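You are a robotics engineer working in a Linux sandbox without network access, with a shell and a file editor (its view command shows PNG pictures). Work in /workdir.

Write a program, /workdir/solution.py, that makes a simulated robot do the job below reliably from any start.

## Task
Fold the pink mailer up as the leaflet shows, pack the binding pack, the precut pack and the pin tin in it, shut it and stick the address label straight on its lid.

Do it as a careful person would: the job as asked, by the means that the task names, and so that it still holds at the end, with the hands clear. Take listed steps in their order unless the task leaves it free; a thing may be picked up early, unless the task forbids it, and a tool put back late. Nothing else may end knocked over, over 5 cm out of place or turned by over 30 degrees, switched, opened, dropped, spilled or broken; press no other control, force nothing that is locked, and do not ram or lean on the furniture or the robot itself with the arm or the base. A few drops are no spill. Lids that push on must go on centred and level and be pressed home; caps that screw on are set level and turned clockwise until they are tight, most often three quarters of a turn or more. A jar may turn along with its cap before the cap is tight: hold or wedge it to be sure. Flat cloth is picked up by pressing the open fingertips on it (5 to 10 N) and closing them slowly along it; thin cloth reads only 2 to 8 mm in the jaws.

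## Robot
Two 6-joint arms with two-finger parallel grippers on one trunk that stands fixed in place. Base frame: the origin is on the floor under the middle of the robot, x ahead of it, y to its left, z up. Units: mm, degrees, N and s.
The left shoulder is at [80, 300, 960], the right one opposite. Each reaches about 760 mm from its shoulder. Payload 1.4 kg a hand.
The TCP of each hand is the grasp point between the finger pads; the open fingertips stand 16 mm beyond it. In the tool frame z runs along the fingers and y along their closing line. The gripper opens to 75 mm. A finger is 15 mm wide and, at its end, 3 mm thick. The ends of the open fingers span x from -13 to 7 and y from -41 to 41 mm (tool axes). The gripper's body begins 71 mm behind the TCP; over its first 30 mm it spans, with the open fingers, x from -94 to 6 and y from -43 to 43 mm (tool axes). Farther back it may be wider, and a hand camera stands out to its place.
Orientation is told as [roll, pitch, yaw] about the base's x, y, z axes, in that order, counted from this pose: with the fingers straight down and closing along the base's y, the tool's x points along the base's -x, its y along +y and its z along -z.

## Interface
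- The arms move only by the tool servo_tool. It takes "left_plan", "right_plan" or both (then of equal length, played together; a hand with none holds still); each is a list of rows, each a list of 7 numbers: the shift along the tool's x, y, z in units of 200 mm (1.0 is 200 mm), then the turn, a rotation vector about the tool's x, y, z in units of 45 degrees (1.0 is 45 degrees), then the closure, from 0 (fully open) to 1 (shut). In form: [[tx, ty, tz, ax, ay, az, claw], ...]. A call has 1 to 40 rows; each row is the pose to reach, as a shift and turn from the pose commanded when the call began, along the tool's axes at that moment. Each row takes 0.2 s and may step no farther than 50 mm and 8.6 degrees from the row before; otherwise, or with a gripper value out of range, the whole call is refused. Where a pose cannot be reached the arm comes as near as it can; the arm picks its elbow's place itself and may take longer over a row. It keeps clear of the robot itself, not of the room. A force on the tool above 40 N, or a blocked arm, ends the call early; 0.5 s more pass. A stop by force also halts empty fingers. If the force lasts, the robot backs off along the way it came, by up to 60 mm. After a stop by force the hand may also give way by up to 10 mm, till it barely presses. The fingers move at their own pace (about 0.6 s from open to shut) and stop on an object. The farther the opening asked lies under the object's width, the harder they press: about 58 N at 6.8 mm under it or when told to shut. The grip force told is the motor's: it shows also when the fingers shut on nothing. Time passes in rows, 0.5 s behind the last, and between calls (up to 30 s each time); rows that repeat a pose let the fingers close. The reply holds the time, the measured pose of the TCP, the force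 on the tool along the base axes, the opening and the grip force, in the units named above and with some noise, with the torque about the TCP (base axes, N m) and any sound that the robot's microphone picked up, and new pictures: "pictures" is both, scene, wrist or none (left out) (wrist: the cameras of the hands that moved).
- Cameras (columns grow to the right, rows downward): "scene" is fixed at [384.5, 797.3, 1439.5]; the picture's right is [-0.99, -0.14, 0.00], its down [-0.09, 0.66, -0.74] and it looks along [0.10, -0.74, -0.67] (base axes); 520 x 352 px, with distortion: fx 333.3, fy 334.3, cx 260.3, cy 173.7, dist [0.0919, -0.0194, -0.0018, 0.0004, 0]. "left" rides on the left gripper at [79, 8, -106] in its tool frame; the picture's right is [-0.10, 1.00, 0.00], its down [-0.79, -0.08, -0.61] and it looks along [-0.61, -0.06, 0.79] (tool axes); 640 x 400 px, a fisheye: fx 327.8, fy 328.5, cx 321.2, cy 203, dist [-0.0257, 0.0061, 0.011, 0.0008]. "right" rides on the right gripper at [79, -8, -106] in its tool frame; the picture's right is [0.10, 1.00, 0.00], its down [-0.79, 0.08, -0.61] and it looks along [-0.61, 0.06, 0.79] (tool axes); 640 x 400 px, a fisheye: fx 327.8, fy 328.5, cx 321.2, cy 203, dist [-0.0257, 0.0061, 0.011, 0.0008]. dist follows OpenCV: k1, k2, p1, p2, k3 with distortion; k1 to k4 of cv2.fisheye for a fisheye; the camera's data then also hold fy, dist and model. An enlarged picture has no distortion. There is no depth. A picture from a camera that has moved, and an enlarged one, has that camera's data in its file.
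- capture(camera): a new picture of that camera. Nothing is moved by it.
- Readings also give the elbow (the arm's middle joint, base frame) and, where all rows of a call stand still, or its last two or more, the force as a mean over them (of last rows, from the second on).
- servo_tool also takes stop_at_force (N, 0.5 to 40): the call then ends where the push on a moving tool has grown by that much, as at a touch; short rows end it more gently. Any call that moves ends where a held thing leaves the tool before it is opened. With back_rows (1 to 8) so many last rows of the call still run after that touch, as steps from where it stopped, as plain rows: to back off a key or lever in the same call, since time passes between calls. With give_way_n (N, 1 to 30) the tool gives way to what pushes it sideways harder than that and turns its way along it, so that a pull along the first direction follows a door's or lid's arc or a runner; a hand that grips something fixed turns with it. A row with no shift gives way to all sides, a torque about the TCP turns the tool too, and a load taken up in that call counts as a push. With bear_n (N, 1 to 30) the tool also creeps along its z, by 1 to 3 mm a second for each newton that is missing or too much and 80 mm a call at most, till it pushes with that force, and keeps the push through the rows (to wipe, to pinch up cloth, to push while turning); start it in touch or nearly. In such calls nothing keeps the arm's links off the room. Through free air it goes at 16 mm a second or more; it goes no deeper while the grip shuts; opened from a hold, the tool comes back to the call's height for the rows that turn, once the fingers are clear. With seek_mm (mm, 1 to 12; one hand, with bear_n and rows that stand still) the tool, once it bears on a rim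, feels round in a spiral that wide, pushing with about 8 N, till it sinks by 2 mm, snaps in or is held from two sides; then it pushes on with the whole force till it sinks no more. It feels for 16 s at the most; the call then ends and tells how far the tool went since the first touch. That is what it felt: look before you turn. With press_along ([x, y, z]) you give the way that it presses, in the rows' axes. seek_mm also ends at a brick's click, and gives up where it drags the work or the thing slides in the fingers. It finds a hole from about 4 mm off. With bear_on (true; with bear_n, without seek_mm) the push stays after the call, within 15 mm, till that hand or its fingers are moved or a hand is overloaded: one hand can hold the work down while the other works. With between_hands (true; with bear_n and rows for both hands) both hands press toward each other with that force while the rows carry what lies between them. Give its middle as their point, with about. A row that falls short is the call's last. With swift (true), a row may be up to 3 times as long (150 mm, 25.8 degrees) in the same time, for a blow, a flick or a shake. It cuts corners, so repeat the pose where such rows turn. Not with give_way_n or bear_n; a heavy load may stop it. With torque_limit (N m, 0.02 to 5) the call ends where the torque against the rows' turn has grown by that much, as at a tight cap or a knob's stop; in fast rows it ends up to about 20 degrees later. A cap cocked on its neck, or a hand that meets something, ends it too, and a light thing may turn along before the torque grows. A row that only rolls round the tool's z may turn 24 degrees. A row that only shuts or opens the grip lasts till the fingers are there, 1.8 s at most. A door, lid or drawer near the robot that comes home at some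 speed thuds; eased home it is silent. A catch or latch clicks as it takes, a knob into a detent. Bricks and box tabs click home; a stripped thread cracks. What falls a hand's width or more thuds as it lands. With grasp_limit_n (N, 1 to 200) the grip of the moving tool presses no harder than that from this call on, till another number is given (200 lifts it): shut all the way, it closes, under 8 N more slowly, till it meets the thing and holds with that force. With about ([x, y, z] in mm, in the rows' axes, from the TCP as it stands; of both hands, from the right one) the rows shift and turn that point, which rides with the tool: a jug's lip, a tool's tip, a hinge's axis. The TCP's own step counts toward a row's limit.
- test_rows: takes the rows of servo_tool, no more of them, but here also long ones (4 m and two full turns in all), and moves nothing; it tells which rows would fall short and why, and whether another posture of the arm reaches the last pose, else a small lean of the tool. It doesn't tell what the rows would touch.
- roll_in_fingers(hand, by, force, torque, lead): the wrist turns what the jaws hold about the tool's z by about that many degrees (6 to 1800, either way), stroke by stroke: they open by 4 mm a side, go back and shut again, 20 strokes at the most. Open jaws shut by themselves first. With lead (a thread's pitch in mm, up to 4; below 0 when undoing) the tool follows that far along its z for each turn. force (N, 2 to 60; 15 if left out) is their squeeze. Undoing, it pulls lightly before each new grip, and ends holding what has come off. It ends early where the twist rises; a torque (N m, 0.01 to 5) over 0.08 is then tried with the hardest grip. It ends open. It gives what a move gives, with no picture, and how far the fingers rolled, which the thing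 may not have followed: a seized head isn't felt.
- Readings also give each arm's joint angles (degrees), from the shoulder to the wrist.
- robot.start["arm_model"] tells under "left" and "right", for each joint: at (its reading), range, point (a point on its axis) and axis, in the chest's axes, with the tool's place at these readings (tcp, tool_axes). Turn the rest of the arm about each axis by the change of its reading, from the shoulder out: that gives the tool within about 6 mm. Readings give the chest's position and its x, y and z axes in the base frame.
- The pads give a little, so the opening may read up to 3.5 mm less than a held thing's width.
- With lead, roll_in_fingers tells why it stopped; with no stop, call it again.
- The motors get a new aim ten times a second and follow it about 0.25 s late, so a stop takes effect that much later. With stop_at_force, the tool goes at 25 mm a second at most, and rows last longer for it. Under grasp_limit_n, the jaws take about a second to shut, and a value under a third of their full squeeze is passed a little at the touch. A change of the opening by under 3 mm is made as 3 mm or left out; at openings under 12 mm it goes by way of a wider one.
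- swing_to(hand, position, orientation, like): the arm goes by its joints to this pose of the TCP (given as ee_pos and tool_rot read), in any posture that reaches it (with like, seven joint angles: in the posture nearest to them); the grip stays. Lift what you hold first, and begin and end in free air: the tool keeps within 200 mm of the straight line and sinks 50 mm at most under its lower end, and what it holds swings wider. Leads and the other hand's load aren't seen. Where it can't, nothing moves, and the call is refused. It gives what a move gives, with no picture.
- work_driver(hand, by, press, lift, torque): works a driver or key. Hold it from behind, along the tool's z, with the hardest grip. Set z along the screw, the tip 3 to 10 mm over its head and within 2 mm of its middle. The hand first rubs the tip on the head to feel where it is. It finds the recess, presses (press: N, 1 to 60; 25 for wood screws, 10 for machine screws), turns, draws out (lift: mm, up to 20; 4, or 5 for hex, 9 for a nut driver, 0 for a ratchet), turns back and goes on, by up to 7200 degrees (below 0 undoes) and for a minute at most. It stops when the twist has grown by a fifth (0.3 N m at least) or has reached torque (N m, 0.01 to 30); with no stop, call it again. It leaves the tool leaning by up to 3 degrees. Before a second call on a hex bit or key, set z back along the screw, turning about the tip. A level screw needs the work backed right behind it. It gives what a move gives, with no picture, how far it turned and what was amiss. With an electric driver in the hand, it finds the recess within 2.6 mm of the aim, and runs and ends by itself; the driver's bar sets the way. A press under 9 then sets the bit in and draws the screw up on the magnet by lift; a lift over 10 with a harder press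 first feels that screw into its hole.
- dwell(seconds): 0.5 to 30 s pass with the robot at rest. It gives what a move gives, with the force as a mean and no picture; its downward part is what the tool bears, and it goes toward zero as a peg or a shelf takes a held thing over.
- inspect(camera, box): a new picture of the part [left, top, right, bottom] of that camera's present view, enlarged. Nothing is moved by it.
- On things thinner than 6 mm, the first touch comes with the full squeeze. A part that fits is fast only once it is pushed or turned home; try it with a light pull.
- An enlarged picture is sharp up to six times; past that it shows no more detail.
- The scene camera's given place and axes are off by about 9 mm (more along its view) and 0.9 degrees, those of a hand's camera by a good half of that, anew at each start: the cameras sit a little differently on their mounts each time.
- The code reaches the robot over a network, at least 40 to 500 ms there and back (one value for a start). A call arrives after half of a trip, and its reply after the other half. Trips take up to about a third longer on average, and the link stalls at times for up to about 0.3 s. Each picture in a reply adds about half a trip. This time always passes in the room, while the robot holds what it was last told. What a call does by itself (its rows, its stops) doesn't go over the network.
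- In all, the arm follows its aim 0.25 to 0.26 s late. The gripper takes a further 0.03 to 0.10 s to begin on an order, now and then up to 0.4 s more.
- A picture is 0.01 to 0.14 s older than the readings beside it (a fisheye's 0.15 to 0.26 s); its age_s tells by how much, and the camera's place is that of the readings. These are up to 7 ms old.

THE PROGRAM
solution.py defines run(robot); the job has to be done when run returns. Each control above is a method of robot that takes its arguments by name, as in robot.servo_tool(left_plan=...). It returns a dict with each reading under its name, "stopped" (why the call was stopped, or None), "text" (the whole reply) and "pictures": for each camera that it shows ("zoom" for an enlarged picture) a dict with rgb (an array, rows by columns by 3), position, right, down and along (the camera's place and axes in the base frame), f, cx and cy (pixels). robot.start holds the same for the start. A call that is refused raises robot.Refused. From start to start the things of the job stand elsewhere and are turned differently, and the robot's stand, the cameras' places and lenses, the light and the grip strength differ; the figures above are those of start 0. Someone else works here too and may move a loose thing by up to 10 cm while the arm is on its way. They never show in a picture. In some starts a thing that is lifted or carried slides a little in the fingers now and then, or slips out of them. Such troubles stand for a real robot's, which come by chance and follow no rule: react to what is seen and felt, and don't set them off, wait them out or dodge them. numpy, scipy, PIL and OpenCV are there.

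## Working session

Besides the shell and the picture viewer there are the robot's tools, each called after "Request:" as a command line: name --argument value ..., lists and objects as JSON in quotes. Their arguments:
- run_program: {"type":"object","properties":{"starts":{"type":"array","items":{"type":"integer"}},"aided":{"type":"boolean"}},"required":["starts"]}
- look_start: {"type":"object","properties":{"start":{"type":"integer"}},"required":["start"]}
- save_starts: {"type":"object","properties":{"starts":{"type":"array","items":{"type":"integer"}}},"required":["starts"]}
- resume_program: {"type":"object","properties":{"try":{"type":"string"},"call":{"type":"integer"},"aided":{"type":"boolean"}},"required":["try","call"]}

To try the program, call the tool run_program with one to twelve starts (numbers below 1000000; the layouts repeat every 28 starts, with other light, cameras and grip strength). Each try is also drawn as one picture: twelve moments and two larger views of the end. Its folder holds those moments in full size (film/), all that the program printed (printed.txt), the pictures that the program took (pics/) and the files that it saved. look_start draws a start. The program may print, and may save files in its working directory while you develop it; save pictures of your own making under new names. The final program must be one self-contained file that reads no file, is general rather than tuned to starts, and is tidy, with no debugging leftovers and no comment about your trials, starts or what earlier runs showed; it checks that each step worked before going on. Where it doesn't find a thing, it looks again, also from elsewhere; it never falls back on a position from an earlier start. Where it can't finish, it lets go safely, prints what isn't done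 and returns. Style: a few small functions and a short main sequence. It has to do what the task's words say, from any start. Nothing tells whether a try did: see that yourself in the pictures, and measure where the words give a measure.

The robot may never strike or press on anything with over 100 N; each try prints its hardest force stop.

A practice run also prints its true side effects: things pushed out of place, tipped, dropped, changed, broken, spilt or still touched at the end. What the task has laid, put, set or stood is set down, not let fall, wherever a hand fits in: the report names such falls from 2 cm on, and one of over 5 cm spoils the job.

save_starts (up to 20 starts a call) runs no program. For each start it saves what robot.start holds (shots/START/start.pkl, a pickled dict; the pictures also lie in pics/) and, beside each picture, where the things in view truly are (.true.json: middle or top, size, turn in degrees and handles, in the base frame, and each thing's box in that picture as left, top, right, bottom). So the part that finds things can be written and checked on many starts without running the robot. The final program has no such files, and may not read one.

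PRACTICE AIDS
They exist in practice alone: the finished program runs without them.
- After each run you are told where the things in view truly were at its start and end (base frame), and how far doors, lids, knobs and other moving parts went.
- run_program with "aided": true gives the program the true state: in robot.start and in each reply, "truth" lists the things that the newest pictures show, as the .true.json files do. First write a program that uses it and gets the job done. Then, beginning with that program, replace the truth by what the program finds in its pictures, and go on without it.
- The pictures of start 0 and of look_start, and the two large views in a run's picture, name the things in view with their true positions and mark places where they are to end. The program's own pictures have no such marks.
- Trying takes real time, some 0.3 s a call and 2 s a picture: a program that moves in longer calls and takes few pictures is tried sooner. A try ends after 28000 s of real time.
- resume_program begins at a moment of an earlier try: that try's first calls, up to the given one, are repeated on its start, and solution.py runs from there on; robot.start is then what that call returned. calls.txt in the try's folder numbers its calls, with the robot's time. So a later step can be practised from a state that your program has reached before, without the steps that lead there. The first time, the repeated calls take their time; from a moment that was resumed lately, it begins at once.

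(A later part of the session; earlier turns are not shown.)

View /workdir/view/m1.png

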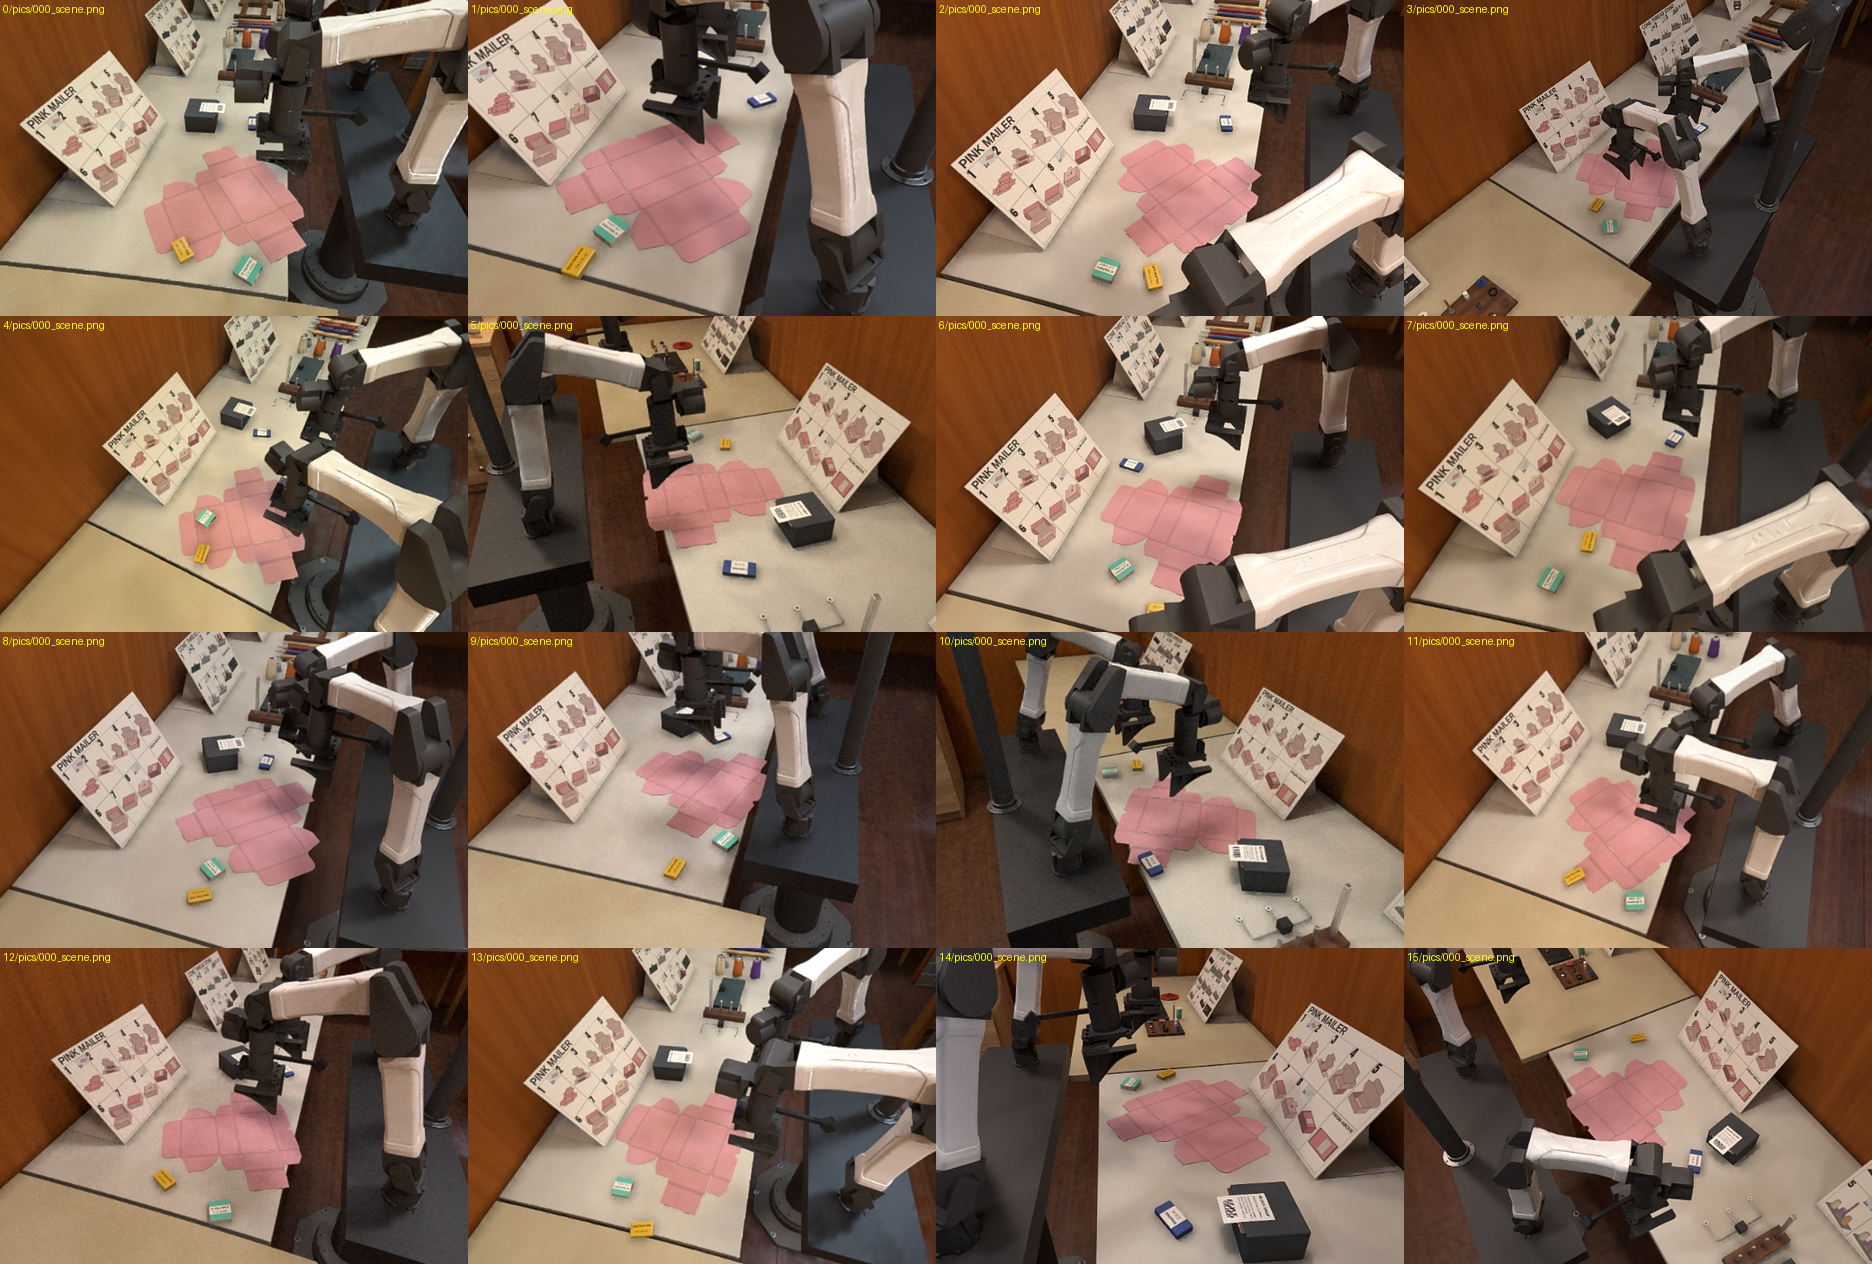

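View /workdir/view/m2.png

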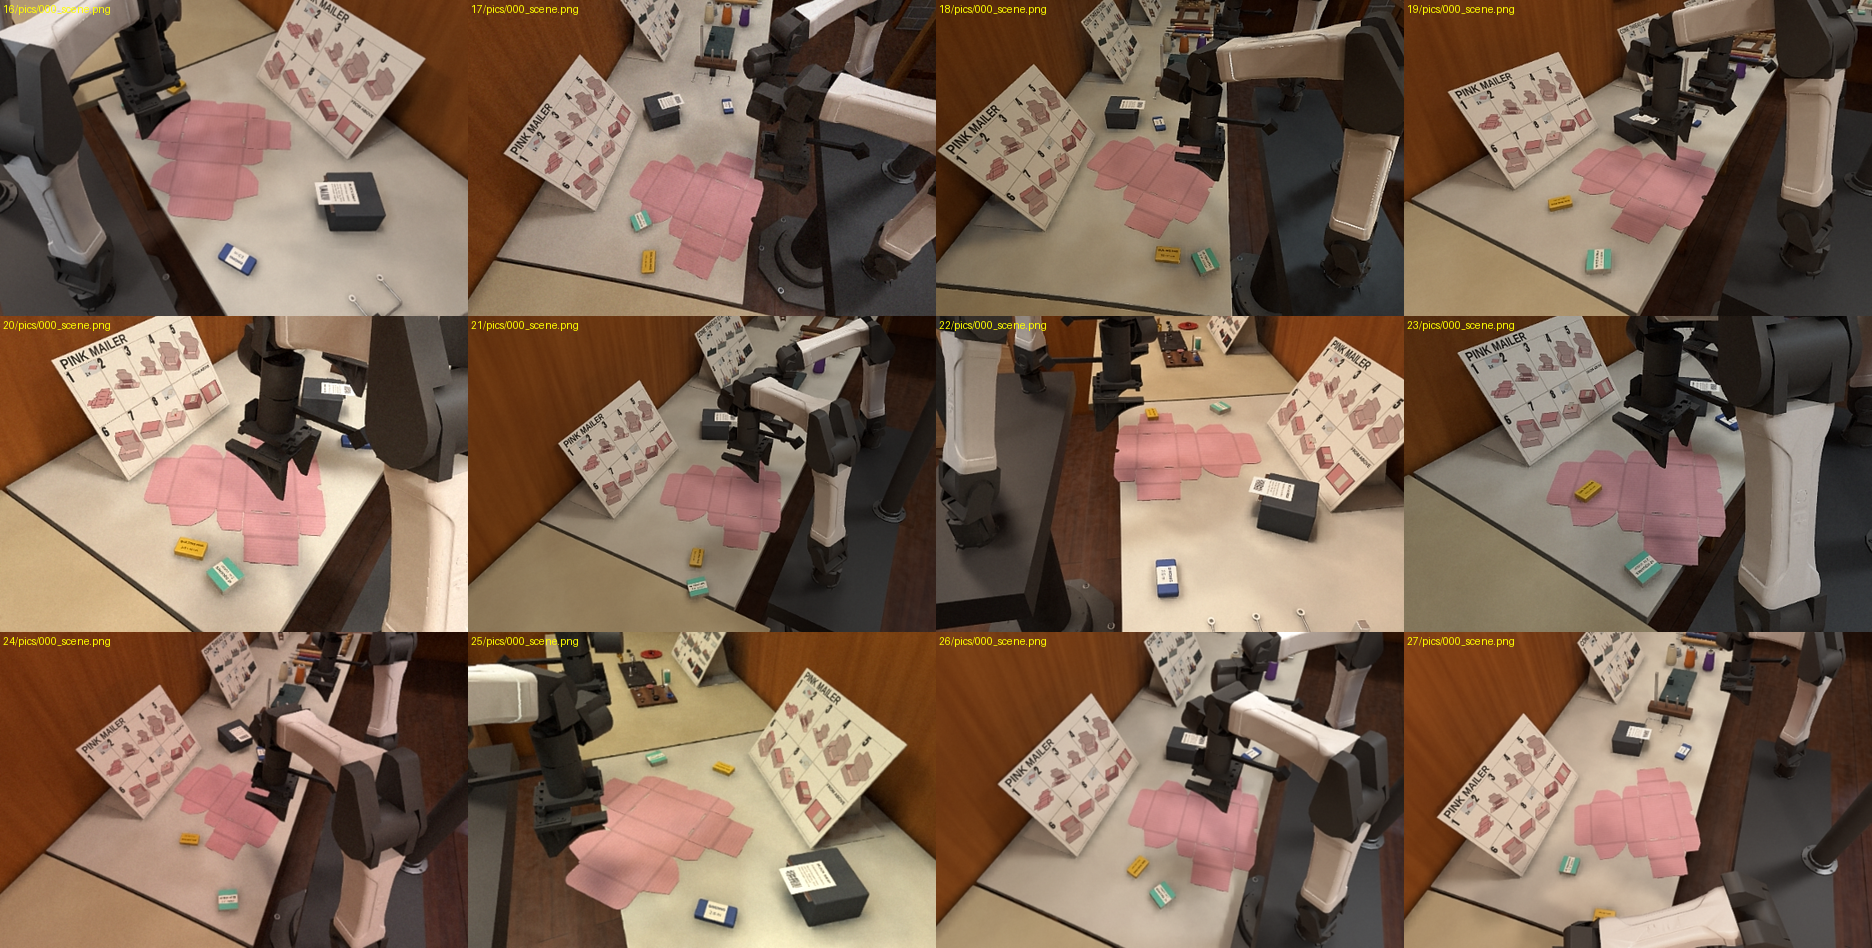

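```bash
cd /workdir; cat > solution.py <<'E'
import numpy as np, cv2, pickle
from scipy.spatial.transform import Rotation as Rot
def run(robot):
    print([m for m in dir(robot) if not m.startswith('_')])
    r=robot.inspect(camera='scene',box=[15,50,185,235])
    print(r['text'])
    print({k:(v if k!='rgb' else v.shape) for k,v in r['pictures']['zoom'].items()})
    r=robot.swing_to(hand='left',position=[520,200,1000],orientation=[0,-35,0])
    print(r['text'])
    r=robot.capture(camera='left')
    print(r['text'])
    r=robot.inspect(camera='left',box=[160,50,480,250])
    print({k:(v if k!='rgb' else v.shape) for k,v in r['pictures']['zoom'].items()})
E
```

```text
(no output)
```

Request:
run_program --starts '[0]' --aided true

```text
start 0: the program ran to its end; ended at 3 s after 4 calls; force stops 0; side effects: none; picture: runs/003_start0/film.png
truly, at the start (base frame, mm): pink mailer middle [422.0, 185.0, 741.0], turned -55.0 degrees; binding pack middle [431.0, -166.0, 748.0], turned -86.0 degrees; pink mailer inside top [426.0, 188.0, 742.0], turned -55.0 degrees; precut pack middle [394.0, 427.0, 748.0], turned -115.0 degrees; pin tin middle [560.0, 399.0, 750.0], turned 129.0 degrees; address label middle [585.0, -149.0, 815.0], turned -86.0 degrees; pink mailer left wall top middle [333.0, 315.0, 741.0], turned to -0.0 degrees (shut 90.0, open 0.0); pink mailer left outer wall middle [352.0, 288.0, 741.0], turned to 0.0 degrees (shut 90.0, open 0.0); pink mailer left inner wall middle [314.0, 342.0, 741.0], turned to -0.0 degrees (shut 90.0, open 0.0); pink mailer left front ear middle [284.0, 232.0, 741.0], turned to -0.0 degrees (shut 90.0, open 0.0); pink mailer right front ear middle [416.0, 39.0, 741.0], turned to -0.0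 degrees (shut 90.0, open 0.0); pink mailer left back ear middle [428.0, 332.0, 741.0], turned to 0.0 degrees (shut 90.0, open 0.0); pink mailer front wall middle [349.0, 135.0, 741.0], turned to 0.0 degrees (shut 90.0, open 0.0); pink mailer back wall middle [496.0, 236.0, 741.0], turned to -0.0 degrees (shut 90.0, open 0.0); pink mailer left lid wing middle [508.0, 376.0, 741.0], turned to -0.0 degrees (shut 90.0, open 0.0); pink mailer right outer wall middle [493.0, 83.0, 741.0], turned to -0.0 degrees (shut 90.0, open 0.0)
truly, at the end (base frame, mm): pink mailer middle [422.0, 185.0, 741.0], turned -55.0 degrees; binding pack middle [431.0, -166.0, 748.0], turned -86.0 degrees; pink mailer inside top [426.0, 188.0, 742.0], turned -55.0 degrees; precut pack middle [394.0, 427.0, 748.0], turned -115.0 degrees; pin tin middle [560.0, 399.0, 750.0], turned 129.0 degrees; address label middle [585.0, -149.0, 815.0], turned -86.0 degrees; pink mailer back wall middle [496.0, 236.0, 741.0], turned to -0.0 degrees (shut 90.0, open 0.0); pink mailer right back ear middle [561.0, 139.0, 741.0], turned to -0.0 degrees (shut 90.0, open 0.0); pink mailer lid middle [569.0, 286.0, 741.0], turned to -0.0 degrees (shut 90.0, open 0.0); pink mailer right front ear middle [416.0, 39.0, 741.0], turned to -0.0 degrees (shut 90.0, open 0.0); pink mailer right lid wing middle [632.0, 198.0, 741.0], turned to 0.0 degrees (shut 90.0, open 0.0); pink mailer right outer wall middle [493.0, 83.0, 741.0], turned to -0.0 degrees (shut 90.0, open 0.0); pink mailer front wall middle [349.0, 135.0, 741.0], turned to 0.0 degrees (shut 90.0, open 0.0); pink mailer right wall top middle [512.0, 56.0, 741.0], turned to -0.0 degrees (shut 90.0, open 0.0); pink mailer left back ear middle [428.0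, 332.0, 741.0], turned to 0.0 degrees (shut 90.0, open 0.0); pink mailer right inner wall middle [531.0, 28.0, 741.0], turned to -0.0 degrees (shut 90.0, open 0.0)
truly, parts that move: pink mailer left wall top turns from 90 (shut) to 0 (open) degrees: -0 at the start, -0 to -0 on the way, -0 at the end; pink mailer left outer wall turns from 90 (shut) to 0 (open) degrees: 0 at the start, 0 to 0 on the way, 0 at the end; pink mailer left inner wall turns from 90 (shut) to 0 (open) degrees: -0 at the start, -0 to -0 on the way, -0 at the end; pink mailer left front ear turns from 90 (shut) to 0 (open) degrees: -0 at the start, -0 to -0 on the way, -0 at the end; pink mailer right front ear turns from 90 (shut) to 0 (open) degrees: -0 at the start, -0 to -0 on the way, -0 at the end; pink mailer left back ear turns from 90 (shut) to 0 (open) degrees: 0 at the start, 0 to 0 on the way, 0 at the end; pink mailer front wall turns from 90 (shut) to 0 (open) degrees: 0 at the start, 0 to 0 on the way, 0 at the end; pink mailer back wall turns from 90 (shut) to 0 (open) degrees: -0 at the start, -0 to -0 on the way, -0 at the end
['Refused', 'start']
1.94 times; it has an f, cx and cy of its own
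{'position': array([ 384.5,  797.3, 1439.5]), 'right': array([-0.9908, -0.1352,  0.    ]), 'down': array([-0.0903,  0.6617, -0.7443]), 'along': array([ 0.1006, -0.7375, -0.6678]), 'f': 646.7, 'cx': 500.1, 'cy': 235.0, 'age_s': 0.022, 'rgb': (353, 520, 3)}
time_s: 1.7
left_ee_pos: [519.9, 198.7, 1000.2]
left_tool_rot: [-0.4, -35.1, 0.1]
left_wrist_force: [-5.8, 1.8, -2.8]
left_moment: [-0.01, 0.05, -0.05]
left_finger_gap: 74.9
left_grip_force: 0.2
left_joint angles: [14.0, 22.0, 0.0, 77.7, 45.9, 97.7, 11.6]
left_elbow: [174.9, 271.0, 1205.0]
right_ee_pos: [275.0, -4.1, 984.3]
right_tool_rot: [1.1, -0.5, 0.0]
right_wrist_force: [1.5, 2.3, 0.8]
right_moment: [-0.01, 0.02, -0.01]
right_finger_gap: 74.9
right_grip_force: 0.1
right_joint angles: [48.6, 26.5, 0.0, 70.8, 81.5, 89.6, 48.6]
right_elbow: [151.1, -197.0, 1196.2]
chest position: [-0.0, -0.0, 960.1]
chest axes: [[1.0, -0.0001, 0.0], [0.0001, 1.0, 0.0], [0.0, 0.0, 1.0]]
taken
{'position': array([ 394. ,  207.5, 1041.7]), 'right': array([0.0828, 0.9953, 0.0504]), 'down': array([ 0.2907, -0.0725,  0.954 ]), 'along': array([ 0.9532, -0.0643, -0.2954]), 'f': 545.9, 'cx': 322.8, 'cy': 429.6, 'age_s': 0.193, 'rgb': (640, 640, 3)}
```

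```bash
cd /workdir; ls -R runs/003_start0; cat runs/003_start0/calls.txt
```

```text
runs/003_start0:
calls.txt
film
film.png
pics
printed.txt
solution.py

runs/003_start0/film:
00_0s.png
01_0s.png
02_0s.png
03_0s.png
04_0s.png
05_0s.png
06_3s.png
07_3s.png
08_3s.png
09_3s.png
10_3s.png
11_3s.png

runs/003_start0/pics:
000_left.json
000_left.png
000_right.json
000_right.png
000_scene.json
000_scene.png
001_zoom.json
001_zoom.png
003_left.json
003_left.png
004_zoom.json
004_zoom.png
1 0.2 s inspect
2 1.7 s swing_to
3 2.1 s capture
4 2.7 s inspect
```

View /workdir/runs/003_start0/film.png

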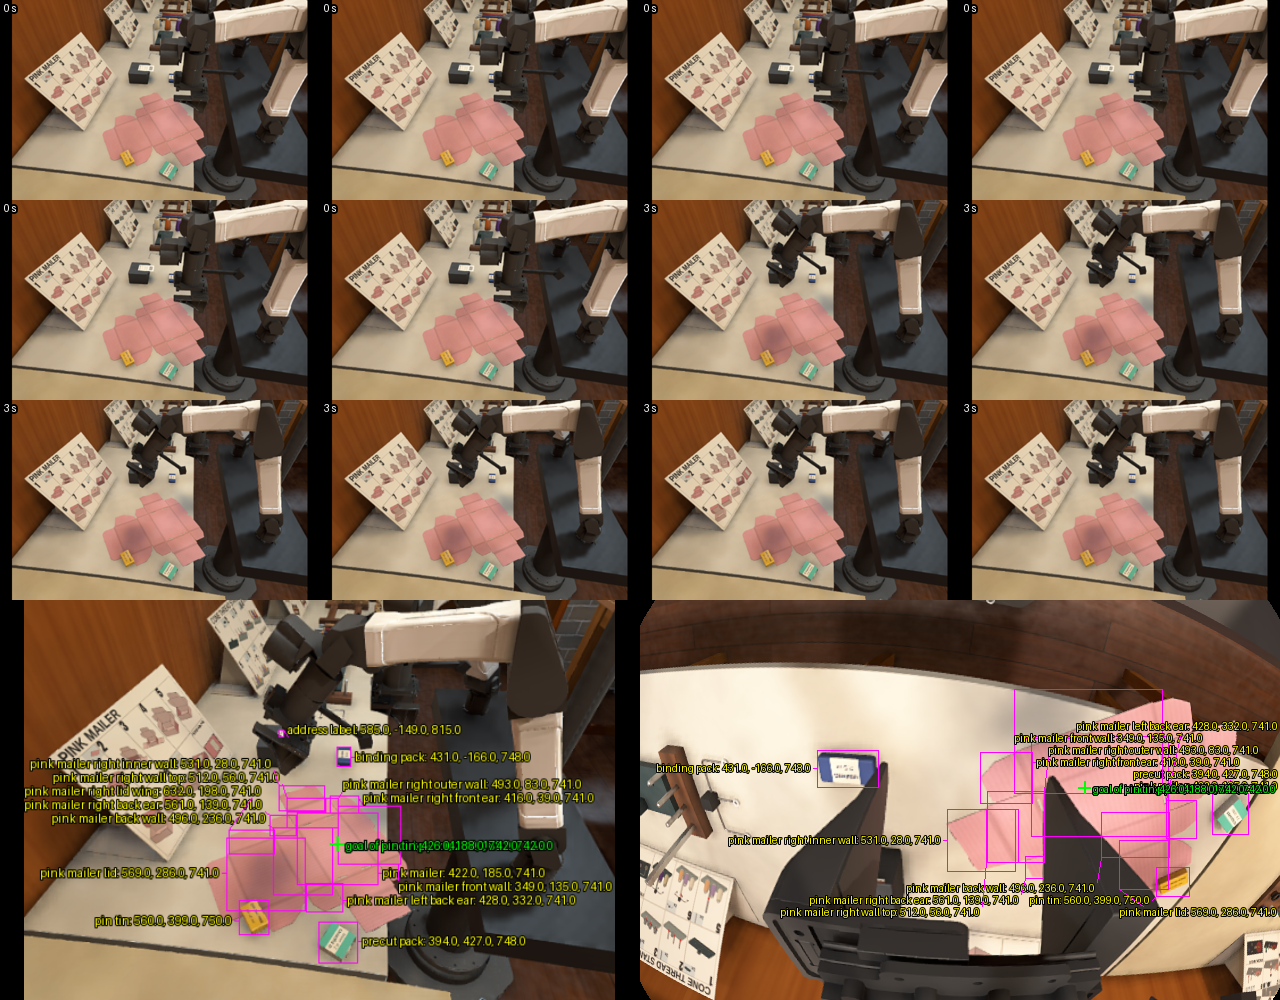

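```bash
cd /workdir; python3 - <<'E'
from PIL import Image
a=Image.open('runs/003_start0/pics/003_left.png').rotate(180); b=Image.open('runs/003_start0/pics/004_zoom.png').rotate(180); c=Image.open('runs/003_start0/pics/001_zoom.png')
M=Image.new('RGB',(1280,760)); M.paste(a,(0,0)); M.paste(b,(640,0)); M.paste(c,(0,400)); M.save('view/a.png')
E
```

```text
(no output)
```

View /workdir/view/a.png

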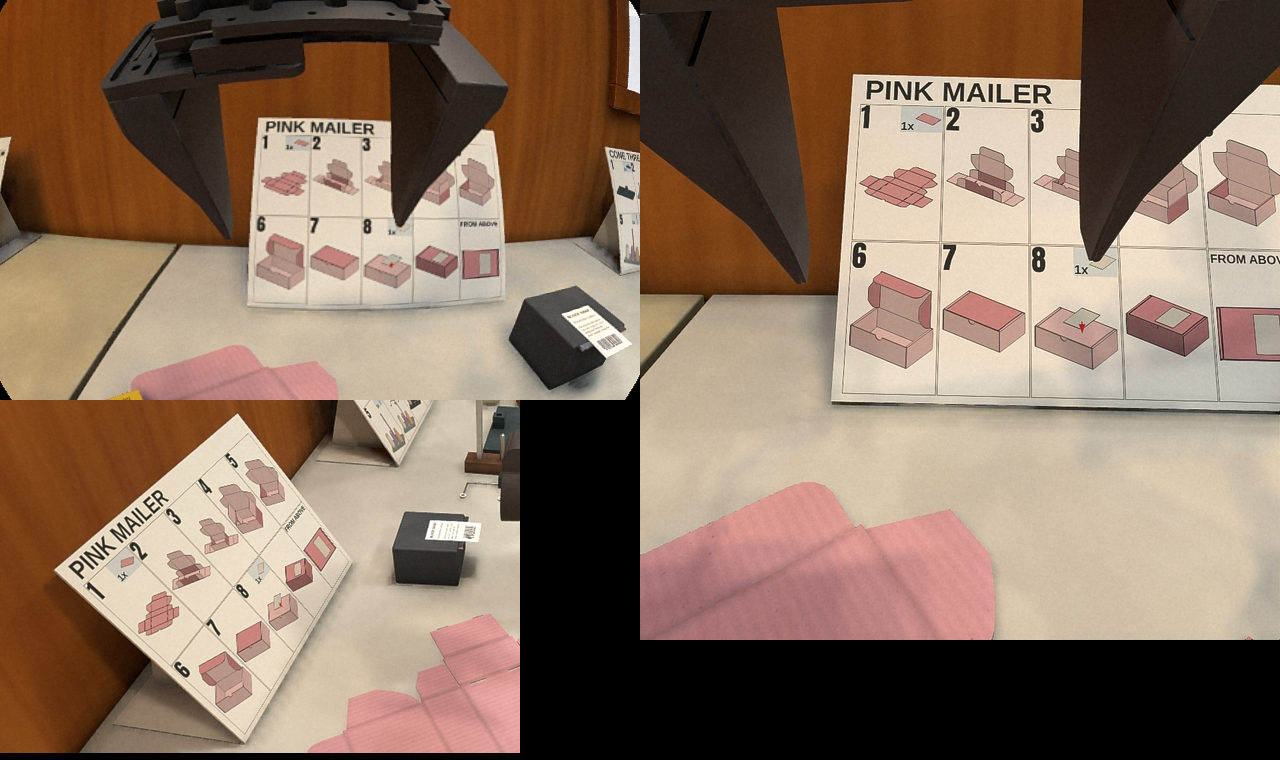

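```bash
cd /workdir; cat > solution.py <<'E'
import numpy as np, cv2, pickle, json
def run(robot):
    r=robot.swing_to(hand='left',position=[600,170,1080],orientation=[0,-50,0])
    r=robot.capture(camera='left')
    for box in ([200,20,330,150],[310,20,440,150],[120,20,250,150],[200,100,330,230],[310,100,440,230],[120,100,250,230]):
        r=robot.inspect(camera='left',box=box)
    r=robot.swing_to(hand='right',position=[300,-300,1000],orientation=[0,0,0])
    r=robot.swing_to(hand='left',position=[480,220,1000],orientation=[0,20,0])
    r=robot.capture(camera='left')
    print(r['truth'])
    r=robot.inspect(camera='left',box=[120,0,520,400])
    print(r['truth'])
    r=robot.swing_to(hand='right',position=[480,-150,880],orientation=[0,-20,0])
    r=robot.capture(camera='right')
    print(r['truth'])
    r=robot.inspect(camera='right',box=[220,50,420,250])
E
```

```text
(no output)
```

Request:
run_program --starts '[0]' --aided true

```text
start 0: the program crashed; ended at 8 s after 10 calls; force stops 0; side effects: none; picture: runs/004_start0/film.png
truly, at the start (base frame, mm): pink mailer middle [422.0, 185.0, 741.0], turned -55.0 degrees; binding pack middle [431.0, -166.0, 748.0], turned -86.0 degrees; pink mailer inside top [426.0, 188.0, 742.0], turned -55.0 degrees; precut pack middle [394.0, 427.0, 748.0], turned -115.0 degrees; pin tin middle [560.0, 399.0, 750.0], turned 129.0 degrees; address label middle [585.0, -149.0, 815.0], turned -86.0 degrees; pink mailer left wall top middle [333.0, 315.0, 741.0], turned to -0.0 degrees (shut 90.0, open 0.0); pink mailer left outer wall middle [352.0, 288.0, 741.0], turned to 0.0 degrees (shut 90.0, open 0.0); pink mailer left inner wall middle [314.0, 342.0, 741.0], turned to -0.0 degrees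 (shut 90.0, open 0.0); pink mailer left front ear middle [284.0, 232.0, 741.0], turned to -0.0 degrees (shut 90.0, open 0.0); pink mailer right front ear middle [416.0, 39.0, 741.0], turned to -0.0 degrees (shut 90.0, open 0.0); pink mailer left back ear middle [428.0, 332.0, 741.0], turned to 0.0 degrees (shut 90.0, open 0.0); pink mailer front wall middle [349.0, 135.0, 741.0], turned to 0.0 degrees (shut 90.0, open 0.0); pink mailer back wall middle [496.0, 236.0, 741.0], turned to -0.0 degrees (shut 90.0, open 0.0); pink mailer left lid wing middle [508.0, 376.0, 741.0], turned to -0.0 degrees (shut 90.0, open 0.0); pink mailer right outer wall middle [493.0, 83.0, 741.0], turned to -0.0 degrees (shut 90.0, open 0.0)
truly, at the end (base frame, mm): pink mailer middle [422.0, 185.0, 741.0], turned -55.0 degrees; binding pack middle [431.0, -166.0, 748.0], turned -86.0 degrees; pink mailer inside top [426.0, 188.0, 742.0], turned -55.0 degrees; precut pack middle [394.0, 427.0, 748.0], turned -115.0 degrees; pin tin middle [560.0, 399.0, 750.0], turned 129.0 degrees; address label middle [585.0, -149.0, 815.0], turned -86.0 degrees; pink mailer right lid wing middle [632.0, 198.0, 741.0], turned to 0.0 degrees (shut 90.0, open 0.0); pink mailer right back ear middle [561.0, 139.0, 741.0], turned to -0.0 degrees (shut 90.0, open 0.0); cone pin middle [460.0, -525.0, 784.0], turned -90.0 degrees; pink mailer lid middle [569.0, 286.0, 741.0], turned to -0.0 degrees (shut 90.0, open 0.0); pink mailer back wall middle [496.0, 236.0, 741.0], turned to -0.0 degrees (shut 90.0, open 0.0); pink mailer right outer wall middle [493.0, 83.0, 741.0], turned to -0.0 degrees (shut 90.0, open 0.0); pink mailer right wall top middle [512.0, 56.0, 741.0], turned to -0.0 degrees (shut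 90.0, open 0.0); cone pin middle [505.0, -525.0, 784.0], turned -90.0 degrees; thread guide middle [535.0, -428.0, 753.0], turned -180.0 degrees; pink mailer right inner wall middle [531.0, 28.0, 741.0], turned to -0.0 degrees (shut 90.0, open 0.0)
truly, parts that move: pink mailer left wall top turns from 90 (shut) to 0 (open) degrees: -0 at the start, -0 to -0 on the way, -0 at the end; pink mailer left outer wall turns from 90 (shut) to 0 (open) degrees: 0 at the start, 0 to 0 on the way, 0 at the end; pink mailer left inner wall turns from 90 (shut) to 0 (open) degrees: -0 at the start, -0 to -0 on the way, -0 at the end; pink mailer left front ear turns from 90 (shut) to 0 (open) degrees: -0 at the start, -0 to -0 on the way, -0 at the end; pink mailer right front ear turns from 90 (shut) to 0 (open) degrees: -0 at the start, -0 to -0 on the way, -0 at the end; pink mailer left back ear turns from 90 (shut) to 0 (open) degrees: 0 at the start, 0 to 0 on the way, 0 at the end; pink mailer front wall turns from 90 (shut) to 0 (open) degrees: 0 at the start, 0 to 0 on the way, 0 at the end; pink mailer back wall turns from 90 (shut) to 0 (open) degrees: -0 at the start, -0 to -0 on the way, -0 at the end
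Traceback (most recent call last):
  File "solution.py", line 8, in run
    r=robot.swing_to(hand='left',position=[480,220,1000],orientation=[0,20,0])
Refused: it found no way there; nothing moved
```

```bash
cd /workdir; ls runs/004_start0/pics; python3 - <<'E'
from PIL import Image
import glob
fs=sorted(glob.glob('runs/004_start0/pics/*zoom.png'))
order=[1,0,2,4,3,5]
M=Image.new('RGB',(1920,1280))
order=[4,3,5,1,0,2]
for k,i in enumerate(order):
    M.paste(Image.open(fs[i]).rotate(180),((k%3)*640,(k//3)*640))
M.save('view/a.png')
E
```

```text
000_left.json
000_left.png
000_right.json
000_right.png
000_scene.json
000_scene.png
002_left.json
002_left.png
003_zoom.json
003_zoom.png
004_zoom.json
004_zoom.png
005_zoom.json
005_zoom.png
006_zoom.json
006_zoom.png
007_zoom.json
007_zoom.png
009_zoom.json
009_zoom.png
```

View /workdir/view/a.png

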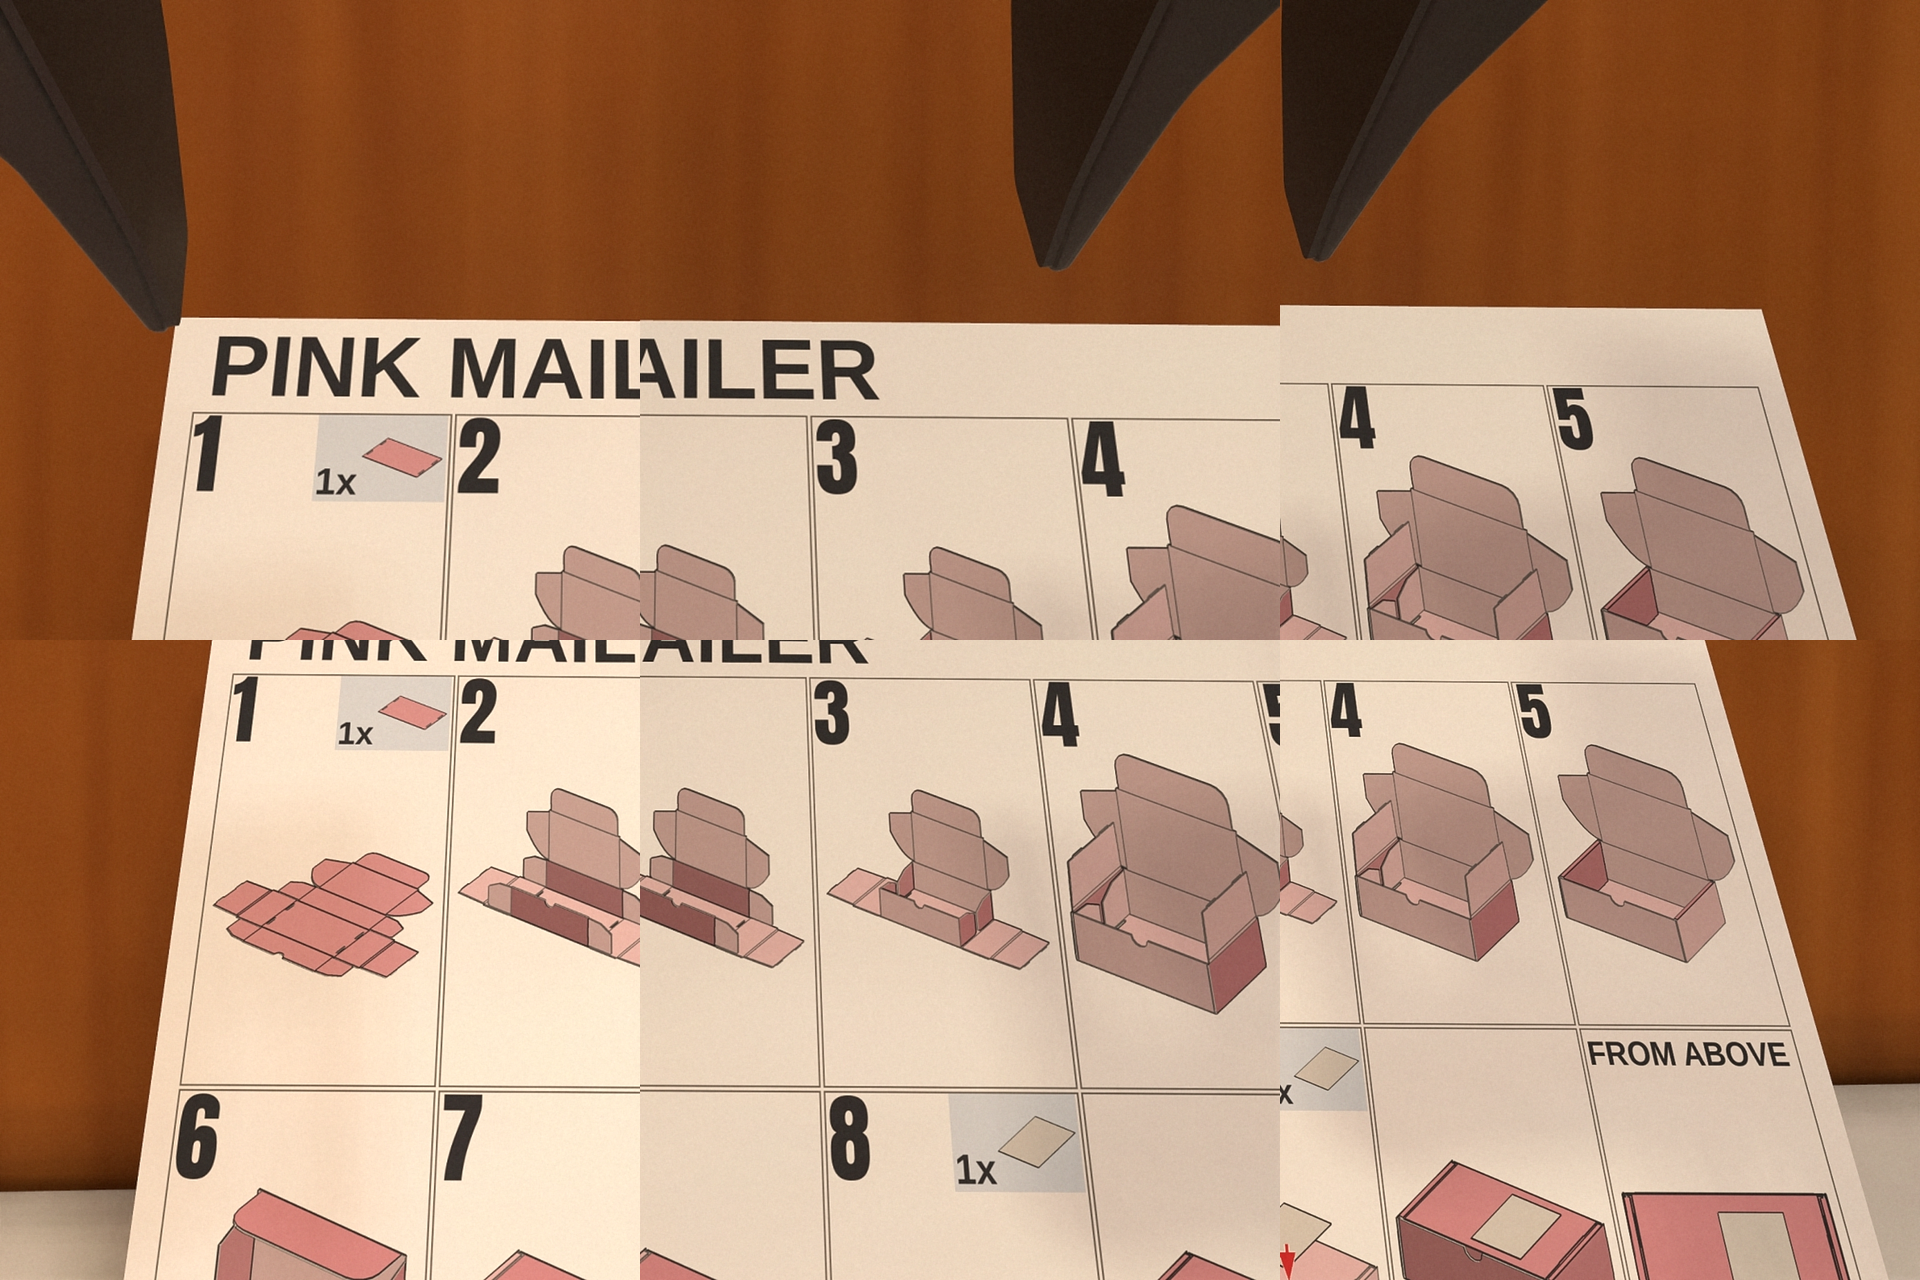

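```bash
cd /workdir; python3 - <<'E'
import pickle,numpy as np
np.set_printoptions(precision=2,suppress=True,linewidth=200)
from scipy.spatial.transform import Rotation as Rot
for s in range(28):
    d=pickle.load(open(f'shots/{s}/start.pkl','rb'))
    print(s,d['left_ee_pos'],d['right_ee_pos'],d['chest position'],d['left_tool_rot'],d['right_tool_rot'],d['arm_model']['left']['point'][0],d['arm_model']['right']['point'][0], d['pictures']['left']['f'],d['pictures']['left']['cx'])
# zero-config model
d=pickle.load(open(f'shots/0/start.pkl','rb'))
for h in ('left','right'):
    m=d['arm_model'][h]
    P=np.array(m['point']);A=np.array(m['axis']);q=np.array(m['at']);tcp=np.array(m['tcp']);R=np.array(m['tool_axes']).T
    idx=[0,1,3,4,5,6]
    for k,i in enumerate(idx):
        r=Rot.from_rotvec(-A[i]*np.radians(q[i])).as_matrix()
        for j in idx[k+1:]:
            P[j]=P[i]+r@(P[j]-P[i]);A[j]=r@A[j]
        tcp=P[i]+r@(tcp-P[i]);R=r@R
    print(h);print(P);print(A);print(tcp);print(R)
E
```

```text
0 [310.0, 299.5, 994.7] [274.4, -3.7, 984.1] [-0.0, -0.0, 960.1] [0.2, -0.2, 0.0] [1.1, -0.5, 0.1] [60.0, 300.0, -40.9] [60.0, -300.0, -40.9] 327.8 321.2
1 [320.0, 92.8, 956.0] [348.8, -186.0, 954.9] [-0.0, 0.0, 960.0] [-0.5, 0.0, -0.1] [0.4, -0.1, 0.0] [60.0, 300.0, -40.9] [60.0, -300.0, -40.9] 327.8 321.2
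2 [294.1, 561.6, 955.8] [266.6, -63.1, 989.9] [-0.1, -0.0, 960.0] [1.0, -0.1, 0.1] [-0.1, -0.2, 0.0] [60.0, 300.0, -40.9] [60.0, -300.0, -40.9] 327.8 321.2
3 [366.9, 208.7, 955.3] [319.6, -98.3, 955.5] [0.1, -0.2, 960.0] [-0.4, -0.1, 0.0] [0.6, -0.2, 0.0] [60.0, 300.0, -40.9] [60.0, -300.0, -40.9] 327.8 321.2
4 [308.0, 126.4, 955.5] [301.2, -144.9, 987.3] [0.1, 0.0, 960.0] [-0.3, 0.1, -0.2] [0.4, -0.1, -0.1] [60.0, 300.0, -40.9] [60.0, -300.0, -40.9] 327.8 321.2
5 [294.7, 408.7, 953.5] [330.6, -292.8, 955.2] [0.0, -0.1, 959.9] [1.0, 0.2, 0.3] [0.4, -0.1, -0.1] [60.0, 300.0, -40.9] [60.0, -300.0, -40.9] 327.8 321.2
6 [277.9, 446.1, 1002.5] [331.0, -219.1, 955.1] [-0.0, -0.0, 960.0] [1.0, 0.1, 0.2] [0.6, -0.8, -0.1] [60.0, 300.0, -40.9] [60.0, -300.0, -40.9] 327.8 321.2
7 [260.6, 468.3, 998.6] [309.1, -127.8, 955.8] [-0.1, -0.0, 959.9] [0.9, 0.1, 0.0] [0.6, -0.2, -0.2] [60.0, 300.0, -40.9] [60.0, -300.0, -40.9] 327.8 321.2
8 [253.4, 99.3, 1014.1] [320.5, -92.2, 955.3] [0.0, -0.0, 960.1] [-0.3, 0.2, -0.2] [0.5, 0.0, 0.1] [60.0, 300.0, -40.9] [60.0, -300.0, -40.9] 327.8 321.2
9 [295.8, 159.3, 1020.3] [324.6, -78.1, 955.2] [-0.0, 0.0, 960.1] [-1.1, -0.8, 0.0] [0.6, -0.1, 0.1] [60.0, 300.0, -40.9] [60.0, -300.0, -40.9] 327.8 321.2
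10 [315.4, 107.7, 955.8] [341.5, -198.3, 955.4] [-0.1, -0.3, 960.0] [-0.4, 0.0, -0.1] [0.5, -0.2, 0.0] [60.0, 300.0, -40.9] [60.0, -300.0, -40.9] 327.8 321.2
11 [298.9, 257.9, 1029.3] [271.8, -3.3, 955.6] [0.0, 0.0, 960.0] [-0.3, -0.1, 0.0] [0.4, 0.2, 0.2] [60.0, 300.0, -40.9] [60.0, -300.0, -40.9] 327.8 321.2
12 [353.7, 175.1, 955.6] [325.0, -75.5, 955.1] [0.0, 0.0, 960.1] [-0.6, 0.0, 0.0] [0.7, -0.1, 0.1] [60.0, 300.0, -40.9] [60.0, -300.0, -40.9] 327.8 321.2
13 [285.2, 271.8, 994.3] [271.6, -12.2, 955.1] [0.0, -0.1, 959.9] [0.4, 0.6, 0.0] [0.2, 0.3, 0.3] [60.0, 300.0, -40.9] [60.0, -300.0, -40.9] 327.8 321.2
14 [355.9, 282.6, 955.9] [272.1, -32.6, 985.1] [0.2, -0.0, 960.0] [0.6, -0.4, 0.1] [-0.4, -0.3, 0.1] [60.0, 300.0, -40.9] [60.0, -300.0, -40.9] 327.8 321.2
15 [266.6, 459.4, 990.6] [259.4, -465.9, 1011.8] [0.0, -0.0, 959.9] [0.6, 0.0, 0.2] [-0.7, -0.6, 0.1] [60.0, 300.0, -40.9] [60.0, -300.0, -40.9] 327.8 321.2
16 [319.6, 95.5, 955.7] [250.8, -106.2, 1023.2] [-0.3, -0.0, 960.0] [-0.4, -0.1, -0.1] [0.5, 0.0, 0.1] [60.0, 300.0, -40.9] [60.0, -300.0, -40.9] 327.8 321.2
17 [278.8, 184.4, 1018.2] [316.1, -106.5, 955.1] [0.2, 0.1, 960.1] [-0.3, -0.1, 0.1] [0.4, 0.0, 0.1] [60.0, 300.0, -40.9] [60.0, -300.0, -40.9] 327.8 321.2
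18 [307.2, 130.8, 955.9] [252.8, -479.7, 977.5] [-0.0, -0.2, 960.0] [-0.3, 0.0, 0.0] [-1.1, 0.3, -0.3] [60.0, 300.0, -40.9] [60.0, -300.0, -40.9] 327.8 321.2
19 [343.7, 192.9, 955.7] [318.6, -83.9, 955.3] [0.1, 0.1, 960.0] [-0.4, 0.2, 0.0] [-0.6, 1.3, 0.2] [60.0, 300.0, -40.9] [60.0, -300.0, -40.9] 327.8 321.2
20 [317.5, 107.2, 955.7] [342.6, -248.5, 955.0] [-0.0, 0.1, 960.1] [-0.5, -0.5, 0.1] [-0.3, 0.1, 0.0] [60.0, 300.0, -40.9] [60.0, -300.0, -40.9] 327.8 321.2
21 [296.8, 152.6, 1010.7] [307.8, -119.3, 956.0] [0.1, 0.1, 960.0] [-0.6, 0.0, 0.0] [-0.5, 1.3, 0.0] [60.0, 300.0, -40.9] [60.0, -300.0, -40.9] 327.8 321.2
22 [303.7, 138.8, 979.0] [267.2, -57.4, 955.8] [-0.0, 0.0, 960.1] [-0.3, 0.0, 0.0] [0.8, -0.2, 0.1] [60.0, 300.0, -40.9] [60.0, -300.0, -40.9] 327.8 321.2
23 [322.0, 88.2, 955.6] [374.0, -263.9, 955.3] [0.0, 0.0, 960.0] [0.7, 0.2, 0.1] [0.3, 0.0, 0.0] [60.0, 300.0, -40.9] [60.0, -300.0, -40.9] 327.8 321.2
24 [268.9, 53.2, 978.7] [274.7, -577.3, 955.9] [-0.1, 0.0, 960.0] [-0.1, -0.5, -0.1] [-1.1, 0.0, -0.2] [60.0, 300.0, -40.9] [60.0, -300.0, -40.9] 327.8 321.2
25 [321.3, 231.6, 1007.9] [267.4, -58.3, 955.3] [-0.0, -0.1, 959.9] [0.0, -0.3, 0.1] [0.0, -0.3, 0.2] [60.0, 300.0, -40.9] [60.0, -300.0, -40.9] 327.8 321.2
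26 [305.6, 135.6, 1012.6] [311.8, -118.6, 997.3] [0.0, -0.1, 960.0] [-0.4, 0.0, 0.0] [0.3, 0.2, 0.1] [60.0, 300.0, -40.9] [60.0, -300.0, -40.9] 327.8 321.2
27 [356.0, 482.5, 953.7] [235.3, -494.9, 993.0] [-0.0, -0.1, 960.2] [1.4, 0.0, 0.2] [-0.8, 0.5, 0.0] [60.0, 300.0, -40.9] [60.0, -300.0, -40.9] 327.8 321.2
left
[[ 60.   300.   -40.9 ]
 [ 80.   299.98   0.  ]
 [ 80.   299.9    0.  ]
 [ 80.01 299.97 263.98]
 [ 19.93 299.97 508.91]
 [-19.55 300.03 582.93]
 [ 19.86 264.75 582.93]]
[[ 0.  0. -1.]
 [-0.  1.  0.]
 [ 0.  0.  0.]
 [-0.  1. -0.]
 [-0.  1.  0.]
 [-1. -0. -0.]
 [-0.  1.  0.]]
[ 63.96 133.68 582.9 ]
[[ 1. -0.  0.]
 [ 0. -0. -1.]
 [ 0.  1. -0.]]
right
[[  60.   -300.    -40.9 ]
 [  80.06 -299.96   -0.  ]
 [  73.2  -284.9     0.  ]
 [  80.01 -300.01  263.93]
 [  20.03 -300.01  508.95]
 [ -19.49 -299.99  582.93]
 [  20.02 -264.65  582.9 ]]
[[ 0.  0.  1.]
 [ 0.  1.  0.]
 [ 0.  0.  0.]
 [ 0.  1. -0.]
 [ 0.  1. -0.]
 [ 1.  0. -0.]
 [ 0.  1. -0.]]
[  63.96 -133.68  582.89]
[[ 1.  0.  0.]
 [ 0. -0.  1.]
 [ 0. -1. -0.]]
```

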